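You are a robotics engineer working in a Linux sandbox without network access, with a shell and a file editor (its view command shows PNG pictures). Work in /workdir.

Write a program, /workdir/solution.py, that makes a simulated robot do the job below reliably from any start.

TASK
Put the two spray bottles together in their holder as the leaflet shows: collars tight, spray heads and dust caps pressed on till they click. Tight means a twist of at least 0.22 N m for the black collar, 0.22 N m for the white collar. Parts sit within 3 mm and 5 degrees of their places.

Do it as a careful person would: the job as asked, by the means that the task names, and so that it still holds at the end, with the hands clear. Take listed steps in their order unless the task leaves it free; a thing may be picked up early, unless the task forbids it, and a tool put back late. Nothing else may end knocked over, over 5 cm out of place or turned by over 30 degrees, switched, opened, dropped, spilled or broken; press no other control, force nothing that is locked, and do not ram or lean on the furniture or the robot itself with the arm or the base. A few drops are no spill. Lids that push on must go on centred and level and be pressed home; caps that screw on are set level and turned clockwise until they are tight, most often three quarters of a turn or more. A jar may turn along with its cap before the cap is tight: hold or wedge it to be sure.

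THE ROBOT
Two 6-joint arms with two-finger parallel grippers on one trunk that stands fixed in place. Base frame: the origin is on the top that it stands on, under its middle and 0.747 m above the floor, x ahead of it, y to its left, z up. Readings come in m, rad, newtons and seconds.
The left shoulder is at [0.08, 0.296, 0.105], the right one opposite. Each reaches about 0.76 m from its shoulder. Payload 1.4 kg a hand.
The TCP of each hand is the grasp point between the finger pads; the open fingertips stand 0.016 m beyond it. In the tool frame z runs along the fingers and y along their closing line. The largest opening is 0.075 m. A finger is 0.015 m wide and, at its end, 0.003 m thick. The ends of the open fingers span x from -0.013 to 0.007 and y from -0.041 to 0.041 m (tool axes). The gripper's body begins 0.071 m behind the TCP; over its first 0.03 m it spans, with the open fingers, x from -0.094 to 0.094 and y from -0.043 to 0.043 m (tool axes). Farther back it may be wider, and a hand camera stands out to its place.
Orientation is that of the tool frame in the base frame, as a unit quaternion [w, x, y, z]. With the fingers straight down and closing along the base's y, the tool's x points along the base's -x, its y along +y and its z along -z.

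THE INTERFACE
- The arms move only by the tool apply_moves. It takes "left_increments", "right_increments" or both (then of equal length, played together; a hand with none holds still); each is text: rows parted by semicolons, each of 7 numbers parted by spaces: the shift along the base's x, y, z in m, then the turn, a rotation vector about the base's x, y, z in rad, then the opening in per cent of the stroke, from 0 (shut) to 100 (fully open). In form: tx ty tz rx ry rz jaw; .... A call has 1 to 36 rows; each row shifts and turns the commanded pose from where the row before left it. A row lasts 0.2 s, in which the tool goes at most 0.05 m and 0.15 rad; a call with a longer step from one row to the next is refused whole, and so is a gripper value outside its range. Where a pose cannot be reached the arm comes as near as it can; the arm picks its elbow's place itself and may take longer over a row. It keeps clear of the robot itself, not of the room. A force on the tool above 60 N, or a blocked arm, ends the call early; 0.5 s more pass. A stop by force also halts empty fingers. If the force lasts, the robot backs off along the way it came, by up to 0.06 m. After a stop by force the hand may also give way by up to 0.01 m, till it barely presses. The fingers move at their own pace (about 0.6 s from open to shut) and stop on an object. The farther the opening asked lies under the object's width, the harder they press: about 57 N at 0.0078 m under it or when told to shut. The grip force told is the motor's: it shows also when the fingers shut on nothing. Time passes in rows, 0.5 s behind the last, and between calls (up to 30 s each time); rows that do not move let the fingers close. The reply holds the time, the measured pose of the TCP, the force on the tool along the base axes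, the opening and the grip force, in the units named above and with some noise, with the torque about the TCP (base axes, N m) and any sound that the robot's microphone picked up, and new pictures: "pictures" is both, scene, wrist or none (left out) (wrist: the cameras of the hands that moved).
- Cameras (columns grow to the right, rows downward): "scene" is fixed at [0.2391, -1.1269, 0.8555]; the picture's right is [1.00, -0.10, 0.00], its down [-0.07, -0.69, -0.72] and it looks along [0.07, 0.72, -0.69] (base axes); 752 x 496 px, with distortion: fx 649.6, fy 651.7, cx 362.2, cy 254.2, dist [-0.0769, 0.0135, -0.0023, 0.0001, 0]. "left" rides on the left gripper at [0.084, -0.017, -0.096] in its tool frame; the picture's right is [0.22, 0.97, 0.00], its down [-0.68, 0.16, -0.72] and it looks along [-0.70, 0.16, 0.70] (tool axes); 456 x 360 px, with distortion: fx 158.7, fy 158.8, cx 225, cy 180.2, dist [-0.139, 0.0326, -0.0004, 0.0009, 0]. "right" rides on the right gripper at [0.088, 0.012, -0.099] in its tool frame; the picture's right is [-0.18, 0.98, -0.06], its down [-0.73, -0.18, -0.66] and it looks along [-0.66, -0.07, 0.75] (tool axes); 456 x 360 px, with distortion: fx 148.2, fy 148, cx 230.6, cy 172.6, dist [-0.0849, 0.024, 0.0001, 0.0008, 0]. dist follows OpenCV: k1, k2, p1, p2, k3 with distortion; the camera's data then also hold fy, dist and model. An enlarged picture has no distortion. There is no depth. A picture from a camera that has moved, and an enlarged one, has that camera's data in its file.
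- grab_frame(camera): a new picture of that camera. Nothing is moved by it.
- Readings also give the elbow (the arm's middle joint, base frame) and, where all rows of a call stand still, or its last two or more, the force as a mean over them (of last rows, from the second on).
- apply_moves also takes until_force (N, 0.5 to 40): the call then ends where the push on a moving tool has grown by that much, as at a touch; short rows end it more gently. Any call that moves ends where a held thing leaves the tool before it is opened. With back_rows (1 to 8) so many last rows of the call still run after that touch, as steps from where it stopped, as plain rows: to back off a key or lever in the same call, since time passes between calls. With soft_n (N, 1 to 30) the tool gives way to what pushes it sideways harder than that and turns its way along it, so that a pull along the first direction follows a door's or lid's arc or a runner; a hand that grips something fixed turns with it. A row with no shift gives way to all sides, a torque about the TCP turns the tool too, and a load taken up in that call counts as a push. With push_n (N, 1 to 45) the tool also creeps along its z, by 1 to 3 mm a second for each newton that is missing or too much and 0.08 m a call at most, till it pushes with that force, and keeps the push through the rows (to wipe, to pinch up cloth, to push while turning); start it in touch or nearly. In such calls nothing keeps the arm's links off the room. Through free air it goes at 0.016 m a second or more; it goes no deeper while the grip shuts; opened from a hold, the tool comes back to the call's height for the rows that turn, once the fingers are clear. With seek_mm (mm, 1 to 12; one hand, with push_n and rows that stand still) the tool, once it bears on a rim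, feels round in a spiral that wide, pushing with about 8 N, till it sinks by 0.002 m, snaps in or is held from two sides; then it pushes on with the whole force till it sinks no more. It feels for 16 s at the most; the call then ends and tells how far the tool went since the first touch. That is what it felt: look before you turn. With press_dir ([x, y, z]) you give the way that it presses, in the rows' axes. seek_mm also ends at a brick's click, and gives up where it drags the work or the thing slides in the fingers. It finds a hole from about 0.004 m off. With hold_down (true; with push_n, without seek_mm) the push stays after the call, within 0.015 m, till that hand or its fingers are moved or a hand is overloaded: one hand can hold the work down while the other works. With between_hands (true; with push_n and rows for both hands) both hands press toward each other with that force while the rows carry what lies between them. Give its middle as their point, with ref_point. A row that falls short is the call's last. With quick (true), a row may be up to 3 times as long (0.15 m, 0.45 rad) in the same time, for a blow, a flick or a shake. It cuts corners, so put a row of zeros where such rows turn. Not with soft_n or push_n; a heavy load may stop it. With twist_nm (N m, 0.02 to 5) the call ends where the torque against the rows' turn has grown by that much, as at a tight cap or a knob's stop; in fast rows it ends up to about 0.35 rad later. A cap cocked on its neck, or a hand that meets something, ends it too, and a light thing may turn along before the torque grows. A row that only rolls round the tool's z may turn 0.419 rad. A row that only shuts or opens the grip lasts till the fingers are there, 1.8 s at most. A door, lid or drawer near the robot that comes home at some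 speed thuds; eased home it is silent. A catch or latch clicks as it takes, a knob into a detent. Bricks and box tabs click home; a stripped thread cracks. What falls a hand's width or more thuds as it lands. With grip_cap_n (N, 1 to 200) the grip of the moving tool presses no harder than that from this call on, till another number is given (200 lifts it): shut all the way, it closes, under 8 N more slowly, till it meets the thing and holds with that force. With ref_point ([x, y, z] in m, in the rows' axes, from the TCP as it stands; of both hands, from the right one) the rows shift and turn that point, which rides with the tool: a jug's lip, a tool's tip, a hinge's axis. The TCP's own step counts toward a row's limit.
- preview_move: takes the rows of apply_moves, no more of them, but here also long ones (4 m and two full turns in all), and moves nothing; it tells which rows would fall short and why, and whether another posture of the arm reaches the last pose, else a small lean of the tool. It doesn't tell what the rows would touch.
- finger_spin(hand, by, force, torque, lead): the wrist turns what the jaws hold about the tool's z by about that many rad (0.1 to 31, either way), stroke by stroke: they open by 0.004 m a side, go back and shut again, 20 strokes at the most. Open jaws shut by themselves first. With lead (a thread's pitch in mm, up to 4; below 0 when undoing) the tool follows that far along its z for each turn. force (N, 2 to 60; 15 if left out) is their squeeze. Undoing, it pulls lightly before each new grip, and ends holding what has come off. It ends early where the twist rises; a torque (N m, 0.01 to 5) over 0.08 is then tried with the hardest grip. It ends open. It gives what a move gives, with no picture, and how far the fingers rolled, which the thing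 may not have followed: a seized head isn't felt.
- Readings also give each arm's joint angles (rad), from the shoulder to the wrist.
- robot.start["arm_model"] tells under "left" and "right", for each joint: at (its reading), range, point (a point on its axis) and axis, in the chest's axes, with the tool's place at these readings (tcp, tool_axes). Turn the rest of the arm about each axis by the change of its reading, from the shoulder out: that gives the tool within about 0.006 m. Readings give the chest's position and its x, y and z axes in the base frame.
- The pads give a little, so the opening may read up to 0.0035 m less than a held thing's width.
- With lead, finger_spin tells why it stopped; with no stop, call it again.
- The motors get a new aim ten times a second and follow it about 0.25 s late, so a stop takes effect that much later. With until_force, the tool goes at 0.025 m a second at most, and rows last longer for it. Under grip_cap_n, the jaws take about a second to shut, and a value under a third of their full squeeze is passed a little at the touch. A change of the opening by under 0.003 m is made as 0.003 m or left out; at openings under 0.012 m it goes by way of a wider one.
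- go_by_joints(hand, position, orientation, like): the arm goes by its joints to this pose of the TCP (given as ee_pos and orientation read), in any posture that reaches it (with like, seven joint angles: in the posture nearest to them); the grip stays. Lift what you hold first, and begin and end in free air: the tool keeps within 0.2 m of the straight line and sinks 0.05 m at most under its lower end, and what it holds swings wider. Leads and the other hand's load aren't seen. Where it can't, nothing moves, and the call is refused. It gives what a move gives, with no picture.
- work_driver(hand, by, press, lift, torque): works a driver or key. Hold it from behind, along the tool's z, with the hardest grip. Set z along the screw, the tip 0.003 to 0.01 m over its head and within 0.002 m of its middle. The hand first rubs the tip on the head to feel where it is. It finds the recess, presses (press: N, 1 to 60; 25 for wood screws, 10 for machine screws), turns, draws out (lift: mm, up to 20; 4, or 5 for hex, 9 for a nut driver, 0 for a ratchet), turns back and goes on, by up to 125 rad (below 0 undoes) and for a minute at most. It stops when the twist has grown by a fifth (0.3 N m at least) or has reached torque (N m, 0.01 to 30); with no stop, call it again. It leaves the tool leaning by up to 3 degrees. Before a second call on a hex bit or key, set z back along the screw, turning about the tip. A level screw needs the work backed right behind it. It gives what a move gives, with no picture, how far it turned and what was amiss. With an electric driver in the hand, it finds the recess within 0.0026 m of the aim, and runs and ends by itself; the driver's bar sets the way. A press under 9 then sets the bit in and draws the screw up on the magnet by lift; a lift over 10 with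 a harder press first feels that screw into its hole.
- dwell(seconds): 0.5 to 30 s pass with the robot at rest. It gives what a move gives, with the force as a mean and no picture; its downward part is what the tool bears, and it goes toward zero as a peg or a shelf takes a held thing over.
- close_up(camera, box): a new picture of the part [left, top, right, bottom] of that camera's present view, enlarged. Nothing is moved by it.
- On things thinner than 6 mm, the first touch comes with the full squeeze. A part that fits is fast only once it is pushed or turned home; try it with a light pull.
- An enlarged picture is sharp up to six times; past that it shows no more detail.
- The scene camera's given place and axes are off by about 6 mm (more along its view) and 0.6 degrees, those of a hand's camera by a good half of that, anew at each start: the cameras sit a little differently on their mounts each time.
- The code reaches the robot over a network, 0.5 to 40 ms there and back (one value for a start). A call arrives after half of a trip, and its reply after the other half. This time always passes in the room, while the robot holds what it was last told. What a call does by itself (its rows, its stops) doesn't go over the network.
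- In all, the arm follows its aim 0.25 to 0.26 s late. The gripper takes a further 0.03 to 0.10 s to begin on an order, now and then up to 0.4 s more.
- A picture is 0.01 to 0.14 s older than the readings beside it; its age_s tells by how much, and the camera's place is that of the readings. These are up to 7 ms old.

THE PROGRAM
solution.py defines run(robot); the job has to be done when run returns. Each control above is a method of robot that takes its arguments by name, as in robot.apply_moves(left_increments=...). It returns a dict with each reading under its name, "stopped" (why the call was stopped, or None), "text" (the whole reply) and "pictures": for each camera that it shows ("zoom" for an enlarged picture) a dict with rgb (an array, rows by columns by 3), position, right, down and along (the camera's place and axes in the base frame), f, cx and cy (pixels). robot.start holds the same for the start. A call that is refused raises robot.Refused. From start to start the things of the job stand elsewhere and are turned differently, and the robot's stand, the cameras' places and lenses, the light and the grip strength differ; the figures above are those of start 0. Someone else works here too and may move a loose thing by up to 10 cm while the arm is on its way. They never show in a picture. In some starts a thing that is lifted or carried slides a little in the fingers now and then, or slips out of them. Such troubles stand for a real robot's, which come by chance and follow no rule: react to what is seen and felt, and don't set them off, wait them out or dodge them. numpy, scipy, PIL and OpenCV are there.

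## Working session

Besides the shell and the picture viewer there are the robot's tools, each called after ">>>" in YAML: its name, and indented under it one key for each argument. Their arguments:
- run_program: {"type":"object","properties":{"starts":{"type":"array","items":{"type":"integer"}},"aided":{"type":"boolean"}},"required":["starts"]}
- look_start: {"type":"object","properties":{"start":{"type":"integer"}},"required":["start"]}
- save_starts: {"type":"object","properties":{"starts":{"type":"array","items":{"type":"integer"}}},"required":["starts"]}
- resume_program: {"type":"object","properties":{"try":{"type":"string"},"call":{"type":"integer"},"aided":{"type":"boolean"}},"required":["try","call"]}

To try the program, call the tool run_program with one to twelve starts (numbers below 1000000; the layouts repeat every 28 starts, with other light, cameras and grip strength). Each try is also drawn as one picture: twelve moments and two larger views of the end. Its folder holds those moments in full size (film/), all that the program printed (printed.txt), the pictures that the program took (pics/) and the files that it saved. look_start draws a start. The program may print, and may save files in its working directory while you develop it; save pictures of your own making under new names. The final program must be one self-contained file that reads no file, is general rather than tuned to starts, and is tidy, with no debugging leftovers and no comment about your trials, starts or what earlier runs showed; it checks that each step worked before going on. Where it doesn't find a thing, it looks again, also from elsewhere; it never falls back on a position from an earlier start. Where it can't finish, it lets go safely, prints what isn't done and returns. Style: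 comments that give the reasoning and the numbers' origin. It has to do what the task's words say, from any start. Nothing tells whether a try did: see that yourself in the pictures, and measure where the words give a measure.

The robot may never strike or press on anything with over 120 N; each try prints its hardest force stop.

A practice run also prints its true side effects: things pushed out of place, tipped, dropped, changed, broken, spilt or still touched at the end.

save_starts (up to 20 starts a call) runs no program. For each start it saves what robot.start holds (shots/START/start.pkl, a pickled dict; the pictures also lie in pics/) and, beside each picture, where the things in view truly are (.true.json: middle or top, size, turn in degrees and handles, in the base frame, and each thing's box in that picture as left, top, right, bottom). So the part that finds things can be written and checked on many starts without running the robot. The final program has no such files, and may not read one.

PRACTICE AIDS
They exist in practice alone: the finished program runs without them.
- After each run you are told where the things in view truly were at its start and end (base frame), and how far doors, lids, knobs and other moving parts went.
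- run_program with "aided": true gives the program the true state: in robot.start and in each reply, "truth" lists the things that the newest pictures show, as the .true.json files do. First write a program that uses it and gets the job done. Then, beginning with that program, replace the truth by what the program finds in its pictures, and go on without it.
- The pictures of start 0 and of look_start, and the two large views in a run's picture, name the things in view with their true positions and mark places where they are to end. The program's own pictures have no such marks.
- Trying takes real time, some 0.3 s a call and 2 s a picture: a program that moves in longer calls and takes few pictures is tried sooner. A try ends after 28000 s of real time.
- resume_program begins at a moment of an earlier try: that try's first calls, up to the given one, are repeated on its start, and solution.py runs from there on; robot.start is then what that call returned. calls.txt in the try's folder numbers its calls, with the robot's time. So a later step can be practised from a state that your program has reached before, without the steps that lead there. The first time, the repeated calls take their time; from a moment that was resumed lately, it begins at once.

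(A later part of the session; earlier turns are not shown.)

>>> run_program:
  starts: [56,57,30,16,126,118,5,119]
  aided: true

```text
start 56: the program ran to its end; ended at 95 s after 166 calls; force stops 0; side effects: none; picture: runs/022_start56/film.png
truly, at the start (base frame, m): amber glass bottle middle [0.189, -0.432, 0.038], turned 28.0 degrees; black spray pump middle [0.431, -0.431, 0.053], turned 37.0 degrees; blue glass bottle middle [0.21, -0.073, 0.038], turned -161.0 degrees; white spray pump middle [0.474, -0.47, 0.053], turned -174.0 degrees; black collar middle [0.457, -0.245, 0.003], turned 51.0 degrees; black spray head middle [0.339, -0.211, 0.0], turned 37.0 degrees; grey dust cap middle [0.4, -0.533, 0.006], turned 1.0 degrees; white collar middle [0.132, -0.253, 0.003], turned -91.0 degrees; white spray head middle [0.56, -0.51, 0.0], turned 13.0 degrees; clear dust cap middle [0.628, -0.652, 0.006], turned 5.0 degrees; pump rack middle [0.452, -0.451, 0.037], turned -43.0 degrees
truly, at the end (base frame, m): amber glass bottle middle [0.189, -0.432, 0.038], turned 28.0 degrees; black spray pump middle [0.431, -0.431, 0.053], turned 37.0 degrees; blue glass bottle middle [0.21, -0.073, 0.038], turned -161.0 degrees; white spray pump middle [0.474, -0.47, 0.053], turned -174.0 degrees; black collar middle [0.457, -0.245, 0.003], turned 51.0 degrees; black spray head middle [0.339, -0.211, 0.0], turned 37.0 degrees; grey dust cap middle [0.4, -0.533, 0.006], turned 1.0 degrees; white collar middle [0.132, -0.253, 0.003], turned -91.0 degrees; white spray head middle [0.56, -0.51, 0.0], turned 13.0 degrees; clear dust cap middle [0.628, -0.652, 0.006], turned 5.0 degrees; pump rack middle [0.452, -0.451, 0.037], turned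 -43.0 degrees

start 57: the program ran to its end; ended at 110 s after 151 calls; force stops 0; side effects: none; picture: runs/022_start57/film.png
truly, at the start (base frame, m): amber glass bottle middle [0.241, 0.37, 0.044], turned 172.0 degrees; black spray pump middle [0.147, 0.06, 0.059], turned -93.0 degrees; blue glass bottle middle [0.147, 0.423, 0.044], turned 106.0 degrees; white spray pump middle [0.131, 0.004, 0.059], turned -110.0 degrees; black collar middle [0.291, -0.036, 0.008], turned -143.0 degrees; black spray head middle [0.273, 0.2, 0.005], turned -92.0 degrees; white collar middle [0.035, 0.159, 0.008], turned -87.0 degrees; white spray head middle [0.269, 0.487, 0.005], turned 41.0 degrees; clear dust cap middle [0.247, 0.098, 0.01], turned 96.0 degrees; leaflet middle [0.426, 0.21, 0.127], turned -94.0 degrees; pump rack middle [0.139, 0.032, 0.043], turned -106.0 degrees
truly, at the end (base frame, m): amber glass bottle middle [0.241, 0.37, 0.044], turned 172.0 degrees; black spray pump middle [0.147, 0.06, 0.059], turned -93.0 degrees; blue glass bottle middle [0.147, 0.423, 0.044], turned 106.0 degrees; white spray pump middle [0.131, 0.004, 0.059], turned -110.0 degrees; black collar middle [0.291, -0.036, 0.008], turned -143.0 degrees; black spray head middle [0.273, 0.2, 0.005], turned -92.0 degrees; grey dust cap middle [0.215, -0.179, 0.01], turned 152.0 degrees; white collar middle [0.035, 0.159, 0.008], turned -87.0 degrees; white spray head middle [0.269, 0.487, 0.005], turned 41.0 degrees; clear dust cap middle [0.247, 0.098, 0.01], turned 96.0 degrees; pump rack middle [0.139, 0.032, 0.043], turned -106.0 degrees; leaflet middle [0.426, 0.21, 0.127], turned -94.0 degrees

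start 30: the program ran to its end; ended at 103 s after 176 calls; force stops 0; side effects: none; picture: runs/022_start30/film.png
truly, at the start (base frame, m): amber glass bottle middle [0.191, -0.049, 0.04], turned -170.0 degrees; black spray pump middle [0.436, -0.347, 0.055], turned -150.0 degrees; blue glass bottle middle [0.287, -0.106, 0.04], turned 71.0 degrees; white spray pump middle [0.412, -0.295, 0.055], turned 140.0 degrees; black collar middle [0.364, -0.354, 0.006], turned 54.0 degrees; black spray head middle [0.087, -0.144, 0.003], turned -121.0 degrees; grey dust cap middle [0.279, -0.336, 0.008], turned -130.0 degrees; white collar middle [0.36, -0.163, 0.006], turned -153.0 degrees; white spray head middle [0.312, -0.429, 0.003], turned 158.0 degrees; clear dust cap middle [0.226, -0.357, 0.008], turned -32.0 degrees; pump rack middle [0.424, -0.321, 0.039], turned -65.0 degrees; leaflet middle [0.517, -0.102, 0.126], turned -47.0 degrees
truly, at the end (base frame, m): amber glass bottle middle [0.191, -0.049, 0.04], turned -170.0 degrees; black spray pump middle [0.436, -0.347, 0.055], turned -150.0 degrees; blue glass bottle middle [0.287, -0.106, 0.04], turned 71.0 degrees; white spray pump middle [0.412, -0.295, 0.055], turned 140.0 degrees; black collar middle [0.364, -0.354, 0.006], turned 54.0 degrees; black spray head middle [0.087, -0.144, 0.003], turned -121.0 degrees; grey dust cap middle [0.279, -0.336, 0.008], turned -130.0 degrees; white collar middle [0.36, -0.163, 0.006], turned -153.0 degrees; white spray head middle [0.312, -0.429, 0.003], turned 158.0 degrees; clear dust cap middle [0.226, -0.357, 0.008], turned -32.0 degrees; pump rack middle [0.424, -0.321, 0.039], turned -65.0 degrees

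start 16: the program ran to its end; ended at 101 s after 132 calls; force stops 0; side effects: none; picture: runs/022_start16/film.png
truly, at the start (base frame, m): amber glass bottle middle [0.348, -0.19, 0.038], turned -136.0 degrees; black spray pump middle [0.431, -0.286, 0.053], turned 117.0 degrees; blue glass bottle middle [0.171, -0.187, 0.038], turned -16.0 degrees; white spray pump middle [0.474, -0.322, 0.053], turned -52.0 degrees; black collar middle [0.073, -0.166, 0.004], turned -131.0 degrees; black spray head middle [0.33, -0.386, 0.001], turned -133.0 degrees; grey dust cap middle [0.494, -0.568, 0.006], turned -22.0 degrees; white spray head middle [0.44, -0.209, 0.001], turned 64.0 degrees; clear dust cap middle [0.131, -0.387, 0.006], turned -34.0 degrees; pump rack middle [0.452, -0.304, 0.037], turned -40.0 degrees; leaflet middle [0.455, -0.06, 0.122], turned -40.0 degrees
truly, at the end (base frame, m): amber glass bottle middle [0.348, -0.19, 0.038], turned -136.0 degrees; black spray pump middle [0.431, -0.286, 0.053], turned 117.0 degrees; blue glass bottle middle [0.171, -0.187, 0.038], turned -16.0 degrees; white spray pump middle [0.474, -0.322, 0.053], turned -52.0 degrees; black collar middle [0.073, -0.166, 0.004], turned -131.0 degrees; grey dust cap middle [0.494, -0.568, 0.006], turned -22.0 degrees; clear dust cap middle [0.131, -0.387, 0.006], turned -34.0 degrees; leaflet middle [0.455, -0.06, 0.122], turned -40.0 degrees

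start 126: the program ran to its end; ended at 92 s after 143 calls; force stops 0; side effects: none; picture: runs/022_start126/film.png
truly, at the start (base frame, m): amber glass bottle middle [0.252, -0.258, 0.044], turned 10.0 degrees; black spray pump middle [0.68, -0.301, 0.059], turned 151.0 degrees; blue glass bottle middle [0.353, -0.318, 0.044], turned -103.0 degrees; white spray pump middle [0.624, -0.282, 0.059], turned -8.0 degrees; black collar middle [0.565, -0.174, 0.008], turned -147.0 degrees; black spray head middle [0.677, -0.14, 0.005], turned -71.0 degrees; grey dust cap middle [0.457, -0.159, 0.01], turned -60.0 degrees; white collar middle [0.219, -0.138, 0.008], turned 153.0 degrees; white spray head middle [0.618, -0.365, 0.005], turned 92.0 degrees; clear dust cap middle [0.444, -0.367, 0.01], turned 38.0 degrees; leaflet middle [0.411, 0.119, 0.134], turned -10.0 degrees; pump rack middle [0.652, -0.292, 0.043], turned -19.0 degrees
truly, at the end (base frame, m): amber glass bottle middle [0.252, -0.258, 0.044], turned 10.0 degrees; black spray pump middle [0.68, -0.301, 0.059], turned 151.0 degrees; blue glass bottle middle [0.353, -0.318, 0.044], turned -103.0 degrees; white spray pump middle [0.624, -0.282, 0.059], turned -8.0 degrees; black collar middle [0.565, -0.174, 0.008], turned -147.0 degrees; black spray head middle [0.677, -0.14, 0.005], turned -71.0 degrees; grey dust cap middle [0.457, -0.159, 0.01], turned -60.0 degrees; white collar middle [0.219, -0.138, 0.008], turned 153.0 degrees; white spray head middle [0.618, -0.365, 0.005], turned 92.0 degrees; clear dust cap middle [0.444, -0.367, 0.01], turned 38.0 degrees; leaflet middle [0.411, 0.119, 0.134], turned -10.0 degrees

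start 118: the program ran to its end; ended at 97 s after 172 calls; force stops 0; side effects: none; picture: runs/022_start118/film.png
truly, at the start (base frame, m): amber glass bottle middle [0.233, 0.111, 0.043], turned 111.0 degrees; black spray pump middle [0.47, 0.433, 0.058], turned 174.0 degrees; blue glass bottle middle [0.416, 0.148, 0.043], turned -49.0 degrees; white spray pump middle [0.451, 0.378, 0.058], turned 123.0 degrees; black collar middle [0.578, 0.632, 0.008], turned 76.0 degrees; black spray head middle [0.633, 0.503, 0.005], turned 116.0 degrees; grey dust cap middle [0.481, 0.224, 0.01], turned -82.0 degrees; white collar middle [0.21, 0.216, 0.008], turned -20.0 degrees; white spray head middle [0.396, 0.482, 0.005], turned -134.0 degrees; clear dust cap middle [0.574, 0.371, 0.01], turned 98.0 degrees; leaflet middle [0.226, 0.564, 0.132], turned 53.0 degrees; pump rack middle [0.461, 0.405, 0.042], turned 70.0 degrees
truly, at the end (base frame, m): amber glass bottle middle [0.233, 0.111, 0.043], turned 111.0 degrees; black spray pump middle [0.47, 0.433, 0.058], turned 174.0 degrees; blue glass bottle middle [0.416, 0.148, 0.043], turned -49.0 degrees; white spray pump middle [0.451, 0.378, 0.058], turned 123.0 degrees; black collar middle [0.578, 0.632, 0.008], turned 76.0 degrees; black spray head middle [0.633, 0.503, 0.005], turned 116.0 degrees; grey dust cap middle [0.481, 0.224, 0.01], turned -82.0 degrees; white collar middle [0.21, 0.216, 0.008], turned -20.0 degrees; white spray head middle [0.396, 0.482, 0.005], turned -134.0 degrees; clear dust cap middle [0.574, 0.371, 0.01], turned 98.0 degrees; pump rack middle [0.461, 0.405, 0.042], turned 70.0 degrees

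start 5: the program ran to its end; ended at 95 s after 149 calls; force stops 0; side effects: none; picture: runs/022_start5/film.png
truly, at the start (base frame, m): amber glass bottle middle [0.099, -0.127, 0.039], turned 135.0 degrees; blue glass bottle middle [0.333, -0.294, 0.039], turned 99.0 degrees; black collar middle [0.542, -0.54, 0.005], turned 130.0 degrees; black spray head middle [0.439, -0.681, 0.003], turned 32.0 degrees; grey dust cap middle [0.454, -0.288, 0.008], turned -29.0 degrees; white collar middle [0.155, -0.419, 0.005], turned -2.0 degrees; white spray head middle [0.653, -0.5, 0.003], turned 126.0 degrees; clear dust cap middle [0.379, -0.213, 0.008], turned -52.0 degrees; pump rack middle [0.415, -0.494, 0.039], turned -92.0 degrees; leaflet middle [0.514, -0.132, 0.126], turned -52.0 degrees
truly, at the end (base frame, m): amber glass bottle middle [0.099, -0.127, 0.039], turned 135.0 degrees; black spray pump middle [0.416, -0.466, 0.054], turned 17.0 degrees; blue glass bottle middle [0.333, -0.294, 0.039], turned 99.0 degrees; white spray pump middle [0.415, -0.522, 0.054], turned -29.0 degrees; black spray head middle [0.439, -0.681, 0.003], turned 32.0 degrees; grey dust cap middle [0.454, -0.288, 0.008], turned -29.0 degrees; white collar middle [0.155, -0.419, 0.005], turned -2.0 degrees; white spray head middle [0.653, -0.5, 0.003], turned 126.0 degrees; clear dust cap middle [0.379, -0.213, 0.008], turned -52.0 degrees

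start 119: the program ran to its end; ended at 111 s after 160 calls; force stops 0; side effects: none; picture: runs/022_start119/film.png
truly, at the start (base frame, m): amber glass bottle middle [0.554, 0.338, 0.039], turned 110.0 degrees; black spray pump middle [0.109, 0.116, 0.055], turned 8.0 degrees; blue glass bottle middle [0.376, 0.452, 0.039], turned -56.0 degrees; white spray pump middle [0.153, 0.156, 0.055], turned 135.0 degrees; black collar middle [0.307, 0.166, 0.003], turned 174.0 degrees; black spray head middle [0.046, 0.149, 0.0], turned 107.0 degrees; grey dust cap middle [0.199, 0.429, 0.006], turned -146.0 degrees; white collar middle [0.446, 0.246, 0.003], turned 87.0 degrees; white spray head middle [0.17, 0.242, 0.0], turned 122.0 degrees; clear dust cap middle [0.211, 0.074, 0.006], turned 70.0 degrees
truly, at the end (base frame, m): amber glass bottle middle [0.554, 0.338, 0.039], turned 110.0 degrees; black spray pump middle [0.109, 0.116, 0.055], turned 8.0 degrees; blue glass bottle middle [0.376, 0.452, 0.039], turned -56.0 degrees; white spray pump middle [0.153, 0.156, 0.055], turned 135.0 degrees; black collar middle [0.307, 0.166, 0.003], turned 174.0 degrees; black spray head middle [0.046, 0.149, 0.0], turned 107.0 degrees; grey dust cap middle [0.199, 0.429, 0.006], turned -146.0 degrees; white collar middle [0.446, 0.246, 0.003], turned 87.0 degrees; white spray head middle [0.17, 0.242, 0.0], turned 122.0 degrees; clear dust cap middle [0.211, 0.074, 0.006], turned 70.0 degrees
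```

```bash
cd /workdir; for d in runs/022*; do echo $d; grep holder.*sh $d/printed.txt | sed 's/.* s\(0...\) sh0\(...\).*/\1/' | tr '\n' ' ' | cut -c1-200; grep -e leaflet -e scan -e fingers $d/printed.txt | sed 's/#[0-9]* //;s/ sh0.*//' | tr '\n' ' '; grep -A12 CRASH $d/printed.txt | tail -5; grep -o "'offset.*'flex\|'stand.*'mount\|'scale.*" $d/printed.txt | tr '\n' ' '; echo; done
```

```text
runs/022_start118
#4 holder [f1 s0.77 sh1.00 su1.9] 0.66 #8 holder [f3 s0.82 sh1.00 su0.6] 0.77 0.87 0.82 #32 holder [f9 s0.82 sh1.00 su0.3] #34 holder [f10 s0.84 sh1.00 su0.3] #42 holder [f12 s0.78 sh1.00 su0.3] #44 h
leaflet 1.708 [0.29 0.5 ] 0.994 leaflet 2.062 [0.3 0.5] 0.992 leaflet 2.948 [0.3 0.5] 1.001 leaflet 4.179 [0.3 0.5] 0.998 fingers [f5 s0.50 fingers [f7 s0.51 fingers [f11 s0.52 scan 60 302.363 scan 55 213.342 scan 38 127.249 scan 11 90.101 scan 27 56.309 'offset': [0.3, -6.1, -3.6, 44.7, 22.5, -47.5], 'flex 'stand': [0.7, 0.3, -3.9, -1.2, -12.3], 'mount 'scale': [1010.2]} [3.16 3.02 3.46 2.09 1.56 1.25 1.28 1.79 1.19 1.86 1.38 2.29 1.45] [0.36 0.26] 
runs/022_start119
#4 holder [f1 s0.84 sh1.00 su1.3] 0.69 0.68 0.76 #22 holder [f6 s0.75 sh1.00 su0.3] 0.69 #32 holder [f9 s0.84 sh1.00 su0.5] #34 holder [f10 s0.82 sh1.00 su0.4] #42 holder [f12 s0.83 sh1.00 su0.3] #44 
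leaflet 1.647 [0.49 0.19] 0.915 leaflet 1.632 [0.49 0.19] 0.914 leaflet 3.147 [0.48 0.2 ] 0.919 leaflet 4.496 [0.48 0.2 ] 0.918 fingers [f5 s0.56 fingers [f7 s0.55 fingers [f11 s0.51 scan 60 419.819 scan 60 294.089 scan 24 196.071 scan 9 155.969 scan 11 120.335 'offset': [0.1, 4.4, -2.8, 33.0, 19.5, 41.9], 'flex 'stand': [0.5, 0.4, 3.8, 4.5, -17.1], 'mount 'scale': [1026.5]} [1.02 0.85 2.82 1.55 3.05 1.05 1.15 4.93 0.65 1.59 2.71 2.4  3.9 ] [0.27 0.29] 
runs/022_start126
#4 holder [f1 s0.83 sh1.00 su1.5] 0.83 0.88 #10 holder [f4 s0.86 sh1.00 su0.4] 0.85 #30 holder [f8 s0.84 sh1.00 su0.4] #32 holder [f9 s0.82 sh1.00 su0.3] #34 holder [f10 s0.81 sh1.00 su0.3] 0.73 0.76 
leaflet 1.721 [0.38 0.02] 1.012 leaflet 1.612 [0.38 0.02] 1.019 leaflet 3.294 [0.38 0.03] 1.020 leaflet 5.369 [0.39 0.03] 1.020 fingers [f5 s0.60 fingers [f7 s0.58 fingers [f11 s0.58 scan 25 352.477 scan 52 240.193 scan 16 165.563 scan 9 112.800 scan 8 84.841 'offset': [-0.3, 4.0, -3.0, -5.8, -16.1, 23.3], 'flex 'stand': [0.1, -0.6, 0.8, -0.1, -20.0], 'mount 'scale': [1027.0]} [2.73 2.37 2.01 2.12 1.1  1.39 1.37 0.77 1.35 0.87 1.31 0.61 0.69] [ 0.41 -0.22] 
runs/022_start16
0.10 #5 holder [f2 s0.23 sh1.00 su0.4] 0.50 0.00 #10 holder [f5 s0.86 sh1.00 su0.6] 0.87 0.84 0.84 0.88 0.84 #38 holder [f13 s0.79 sh1.00 su0.4] #40 holder [f14 s0.80 sh1.00 su0.4] 0.77 0.84 #52 holde
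leaflet 1.339 [ 0.69 -0.17] 0.900 leaflet 1.435 [ 0.39 -0.15] 0.941 leaflet 2.748 [ 0.4  -0.14] 0.926 leaflet 3.749 [ 0.39 -0.13] 0.926 fingers [f9 s0.55 fingers [f11 s0.55 fingers [f16 s0.54 scan 9 404.518 scan 12 292.770 scan 11 232.233 scan 13 175.965 scan 12 133.343 'offset': [-0.1, 8.9, -17.0, 56.8, -13.6, 33.8], 'flex 'stand': [1.9, -0.5, 0.6, -6.5, -17.4], 'mount 'scale': [971.1]} [3.49 3.48 3.16 2.65 2.49 1.7  1.73 2.2  1.87 1.8  2.06 2.02 3.73] [ 0.25 -0.29] 
runs/022_start30
#4 holder [f1 s0.07 sh1.00 su1.3] #5 holder [f2 s0.71 sh1.00 su1.0] #7 holder [f3 s0.87 sh1.00 su0.4] 0.88 0.81 #13 holder [f6 s0.79 sh1.00 su0.7] 0.88 0.82 #35 holder [f11 s0.84 sh1.00 su0.3] 0.77 0.
leaflet 0.839 [ 0.45 -0.15] 0.974 leaflet 1.576 [ 0.45 -0.15] 0.977 leaflet 3.030 [ 0.45 -0.16] 0.984 leaflet 4.585 [ 0.44 -0.16] 0.983 fingers [f7 s0.55 fingers [f9 s0.55 fingers [f13 s0.54 scan 17 418.861 scan 43 292.310 scan 17 220.492 scan 24 165.990 scan 60 121.152 'offset': [0.2, 7.8, -1.7, 23.0, 1.3, 44.4], 'flex 'stand': [0.5, 0.9, 2.0, 3.8, -18.0], 'mount 'scale': [984.6]} [3.71 3.44 4.2  1.79 1.6  0.85 1.93 1.45 0.59 0.66 2.18 1.23 3.17] [ 0.22 -0.24] 
runs/022_start5
0.32 0.18 #7 holder [f3 s0.13 sh1.00 su1.4] 0.85 0.74 0.80 0.86 0.77 #36 holder [f11 s0.69 sh1.00 su0.4] #38 holder [f12 s0.81 sh1.00 su0.5] 0.80 0.84 0.86 0.88 
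leaflet 1.723 [ 0.41 -0.18] 0.945 leaflet 1.648 [ 0.41 -0.18] 0.945 leaflet 2.670 [ 0.46 -0.2 ] 0.912 leaflet 3.895 [ 0.45 -0.21] 0.900 fingers [f8 s0.57 fingers [f10 s0.50 fingers [f14 s0.58 scan 19 393.312 scan 12 306.476 scan 26 204.077 scan 14 160.826 scan 9 120.321 'offset': [0.0, -0.7, -8.8, 42.0, 18.3, -2.9], 'flex 'stand': [0.8, -0.4, -0.5, -6.0, -10.5], 'mount 'scale': [967.9]} [1.49 1.38 2.37 1.6  1.82 1.65 1.11 2.43 1.52 1.65 1.5  1.26 1.37] [ 0.27 -0.35] 
runs/022_start56
#4 holder [f1 s0.17 sh1.00 su1.6] 0.78 0.81 #9 holder [f4 s0.86 sh1.00 su0.8] 0.87 0.77 0.84 0.77 #35 holder [f11 s0.81 sh1.00 su0.8] #43 holder [f13 s0.85 sh1.00 su0.3] #45 holder [f14 s0.83 sh1.00 s
leaflet 1.964 [ 0.49 -0.17] 0.922 leaflet 2.050 [ 0.49 -0.17] 0.925 leaflet 3.135 [ 0.49 -0.17] 0.927 leaflet 4.177 [ 0.48 -0.17] 0.927 fingers [f6 s0.56 fingers [f8 s0.58 fingers [f12 s0.56 scan 60 383.885 scan 5 270.467 scan 60 200.317 scan 38 152.504 scan 22 118.249 'offset': [0.3, 7.3, 7.2, 46.8, 17.1, 7.1], 'flex 'stand': [0.8, 0.6, 4.8, 5.8, -18.2], 'mount 'scale': [1003.3]} [3.   2.72 3.3  1.61 1.38 1.4  1.78 0.77 1.25 2.97 1.3  1.64 3.48] [ 0.32 -0.34] 
runs/022_start57
0.32 0.64 0.88 #9 holder [f4 s0.64 sh1.00 su0.8] 0.81 0.73 0.80 0.80 0.83 0.79 0.84 0.88 #49 holder [f16 s0.86 sh1.00 su0.4] 
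leaflet 1.391 [0.35 0.23] 0.906 leaflet 1.752 [0.36 0.22] 0.923 leaflet 2.797 [0.36 0.22] 0.924 leaflet 3.885 [0.36 0.22] 0.931 fingers [f6 s0.58 fingers [f8 s0.58 fingers [f13 s0.53 scan 18 415.879 scan 15 259.200 scan 5 182.477 scan 60 145.489 scan 21 106.405 'offset': [0.6, 1.2, -13.3, -18.9, 102.4, 29.6], 'flex 'stand': [-0.6, 2.9, 0.7, 10.8, -17.2], 'mount 'scale': [1022.0]} [ 3.01  2.65  2.98  4.03  7.8   2.96  3.97  5.58  2.55 12.6   5.26  5.76  1.51] [0.17 0.23] 
```

```bash
cd /workdir && wc -l src/*.py exp/*.py tools/* && cat src/10_geometry.py src/20_kinematics.py
```

```text
   105 src/10_geometry.py
    82 src/20_kinematics.py
   248 src/30_shapes.py
   217 src/40_fitting.py
    77 src/50_calibration.py
   107 src/60_hand.py
   237 src/70_planner.py
   108 src/75_finding.py
   148 src/80_survey.py
   117 exp/e1.py
    22 exp/e10.py
    19 exp/e2.py
    22 exp/e3.py
    21 exp/e4.py
    14 exp/e5.py
    27 exp/e6.py
    17 exp/e7.py
    19 exp/e8.py
    18 exp/e9.py
    32 exp/errmodel.py
    64 exp/exp1.py
    24 exp/fingerfit.py
    29 exp/holderfit.py
    40 exp/partfit.py
   130 exp/phys.py
    13 exp/s1.py
    17 exp/s2.py
    31 exp/shapeopt.py
    10 tools/build.py
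    64 tools/dev.py
    13 tools/lib.py
    24 tools/mock.py
    13 tools/mont.py
     3 tools/p.sh
    21 tools/viz.py
     3 tools/x.sh
  2156 total
import math
import numpy as np
import cv2
from scipy import ndimage
from scipy.optimize import least_squares
from scipy.spatial import ConvexHull
from scipy.spatial.distance import cdist
from scipy.spatial.transform import Rotation

MM = 0.001
DEG = math.pi / 180
UP = np.array([0.0, 0.0, 1.0])


# ---------------------------------------------------------------------------------------------
# Geometry. A pose is a 4 x 4 matrix; most helpers also take stacks of them.
# ---------------------------------------------------------------------------------------------

def norm(v):
    return np.linalg.norm(v, axis=-1)


def unit(v):
    v = np.asarray(v, float)
    return v / np.maximum(norm(v), 1e-12)[..., None]


def rot(vector):
    return Rotation.from_rotvec(vector).as_matrix()


def rotvec(matrix):
    return Rotation.from_matrix(matrix).as_rotvec()


def about(axis, angle):
    """Rotation matrices about the x (0), y (1) or z (2) axis."""
    angle = np.asarray(angle, float)
    R = np.zeros(angle.shape + (3, 3))
    i, j = (axis + 1) % 3, (axis + 2) % 3
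    R[..., axis, axis] = 1
    R[..., i, i] = R[..., j, j] = np.cos(angle)
    R[..., j, i] = np.sin(angle)
    R[..., i, j] = -R[..., j, i]
    return R


def pose(R, p):
    R, p = np.asarray(R, float), np.asarray(p, float)
    T = np.zeros(np.broadcast_shapes(R.shape[:-2], p.shape[:-1]) + (4, 4))
    T[..., :3, :3], T[..., :3, 3], T[..., 3, 3] = R, p, 1
    return T


def inverse(T):
    R = np.swapaxes(T[..., :3, :3], -1, -2)
    return pose(R, -(R @ T[..., :3, 3:])[..., 0])


def carry(T, points):
    """Points given in the frame T, expressed in the frame that T is given in."""
    points = np.asarray(points, float)
    if points.ndim == 1:
        return T[..., :3, :3] @ points + T[..., :3, 3]
    return points @ np.swapaxes(T[..., :3, :3], -1, -2) + T[..., None, :3, 3]


def shifted(T, by):
    return pose(T[..., :3, :3], T[..., :3, 3] + by)


def nudged(T, step):
    """T shifted by step[:3] and turned about its own origin by step[3:6], both in outer axes."""
    return pose(rot(step[3:6]) @ T[:3, :3], T[:3, 3] + step[:3])


def between(A, B):
    """The step for which nudged(A, step) is B."""
    turn = rotvec(B[..., :3, :3] @ np.swapaxes(A[..., :3, :3], -1, -2))
    return np.concatenate([B[..., :3, 3] - A[..., :3, 3], turn], -1)


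def swing(a, b):
    """The shortest rotation vector that takes direction a to direction b."""
    normal = np.cross(a, b)
    return unit(normal) * math.atan2(norm(normal), np.dot(a, b))


def angle_between(a, b):
    return math.atan2(norm(np.cross(a, b)), np.dot(a, b))


def heading(angle):
    angle = np.asarray(angle, float)
    return np.stack([np.cos(angle), np.sin(angle), np.zeros_like(angle)], -1)


def wrap(angle):
    return (angle + math.pi) % (2 * math.pi) - math.pi


def upright(p, yaw=0.0):
    return pose(about(2, yaw), p)


# ---------------------------------------------------------------------------------------------
# The arm's links. The lengths are the distances between the joint axes of robot.start["arm_model"].
# ---------------------------------------------------------------------------------------------

SHOULDER = np.array([0.02, 0.0, 0.105])
UPPER_ARM = 0.264
FOREARM = np.array([0.245, 0.0, 0.06])
WRIST_DROP = 0.074
WRIST_TO_TCP = np.array([0.044, 0.0, 0.1663])
FINGERS_DOWN = np.diag([-1.0, 1.0, -1.0])
REAL_JOINTS = [0, 1, 3, 4, 5, 6]    # the third of the seven readings is a joint that this arm lacks


class Links:
    """Kinematics of one arm. Angles count as on the right arm; three of the left arm's are mirrored."""

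    def __init__(self, model):
        self.foot = np.array([model["point"][0][0], model["point"][0][1], 0.0])
        mirrored = model["axis"][0][2] < 0
        self.sign = np.array([-1, 1, 1, 1, -1, -1]) if mirrored else np.ones(6)
        self.zero = np.array([0, 0, 0, 0, math.pi if mirrored else 0, 0])
        ends = self.from_readings(np.array(model["range"]).T)
        self.low, self.high = ends.min(0), ends.max(0)

    def from_readings(self, angles):
        return np.asarray(angles)[..., REAL_JOINTS] * self.sign + self.zero

    def frames(self, q):
        """Poses of the turret, upper arm, forearm, wrist link, roll motor and tool."""
        q = np.asarray(q, float)
        R1 = about(2, q[..., 0])
        R2 = R1 @ about(1, q[..., 1])
        R3 = R2 @ about(1, q[..., 2] - math.pi / 2)
        R4 = R3 @ about(1, q[..., 3] - math.pi / 2)
        R5 = R4 @ about(0, math.pi / 2 - q[..., 4])
        R6 = R5 @ about(2, -q[..., 5]) @ FINGERS_DOWN
        shoulder = self.foot + R1 @ SHOULDER
        elbow = shoulder + R2[..., 2] * UPPER_ARM
        knuckle = elbow + R3 @ FOREARM
        wrist = knuckle - R4[..., 2] * WRIST_DROP
        return [pose(R1, self.foot), pose(R2, shoulder), pose(R3, elbow), pose(R4, knuckle),
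                pose(R5, wrist), pose(R6, wrist + R6 @ WRIST_TO_TCP)]

    def tool(self, q):
        return self.frames(q)[-1]

    def joints(self, T):
        """The elbow-up joint angles for tool poses; NaN where the arm is too short."""
        R = T[..., :3, :3]
        wrist = T[..., :3, 3] - R @ WRIST_TO_TCP - self.foot
        q1 = np.arctan2(wrist[..., 1], wrist[..., 0])
        M = about(2, -q1) @ R @ FINGERS_DOWN
        pitch = np.arctan2(M[..., 0, 2], M[..., 2, 2])
        q5 = math.pi / 2 + np.arcsin(np.clip(M[..., 1, 2], -1, 1))
        q6 = np.arctan2(-M[..., 1, 0], M[..., 1, 1])
        out = norm(wrist[..., :2]) + WRIST_DROP * np.sin(pitch) - SHOULDER[0]
        up = wrist[..., 2] + WRIST_DROP * np.cos(pitch) - SHOULDER[2]
        span, fore = np.hypot(out, up), norm(FOREARM)
        with np.errstate(invalid="ignore"):
            bend = np.arccos((span ** 2 - UPPER_ARM ** 2 - fore ** 2) / (2 * UPPER_ARM * fore))
        q2 = np.arctan2(out, up) - np.arctan2(fore * np.sin(bend), UPPER_ARM + fore * np.cos(bend))
        q3 = bend + math.atan2(FOREARM[2], FOREARM[0])
        return np.stack([q1, q2, q3, pitch + math.pi - q2 - q3, q5, q6], -1)

    def gravity(self, q):
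        """The torque of the links' weight about each joint (N m), from rough masses for such an arm."""
        F = self.frames(q)
        masses = [(1, 1.5, [0, 0, 0.13]), (2, 1.0, [0.12, 0, 0.055]), (3, 0.47, [0.05, 0, -0.06]),
                  (4, 0.4, [0, 0, -0.035]), (5, 0.6, [-0.044, 0, -0.08])]
        torque = np.zeros(np.shape(q))
        for joint in range(1, 5):
            axis = -F[4][..., :3, 0] if joint == 4 else F[joint][..., :3, 1]
            for link, mass, centre in masses[joint - 1:]:
                lever = carry(F[link], centre) - F[joint][..., :3, 3]
                torque[..., joint] += 9.81 * mass * (lever[..., 0] * axis[..., 1] - lever[..., 1] * axis[..., 0])
        return torque

    def slack(self, q):
        """How far the joint nearest to an end is from it (rad); negative where out of reach."""
        return np.nan_to_num(np.minimum(q - self.low, self.high - q), nan=-9.0).min(-1)
```

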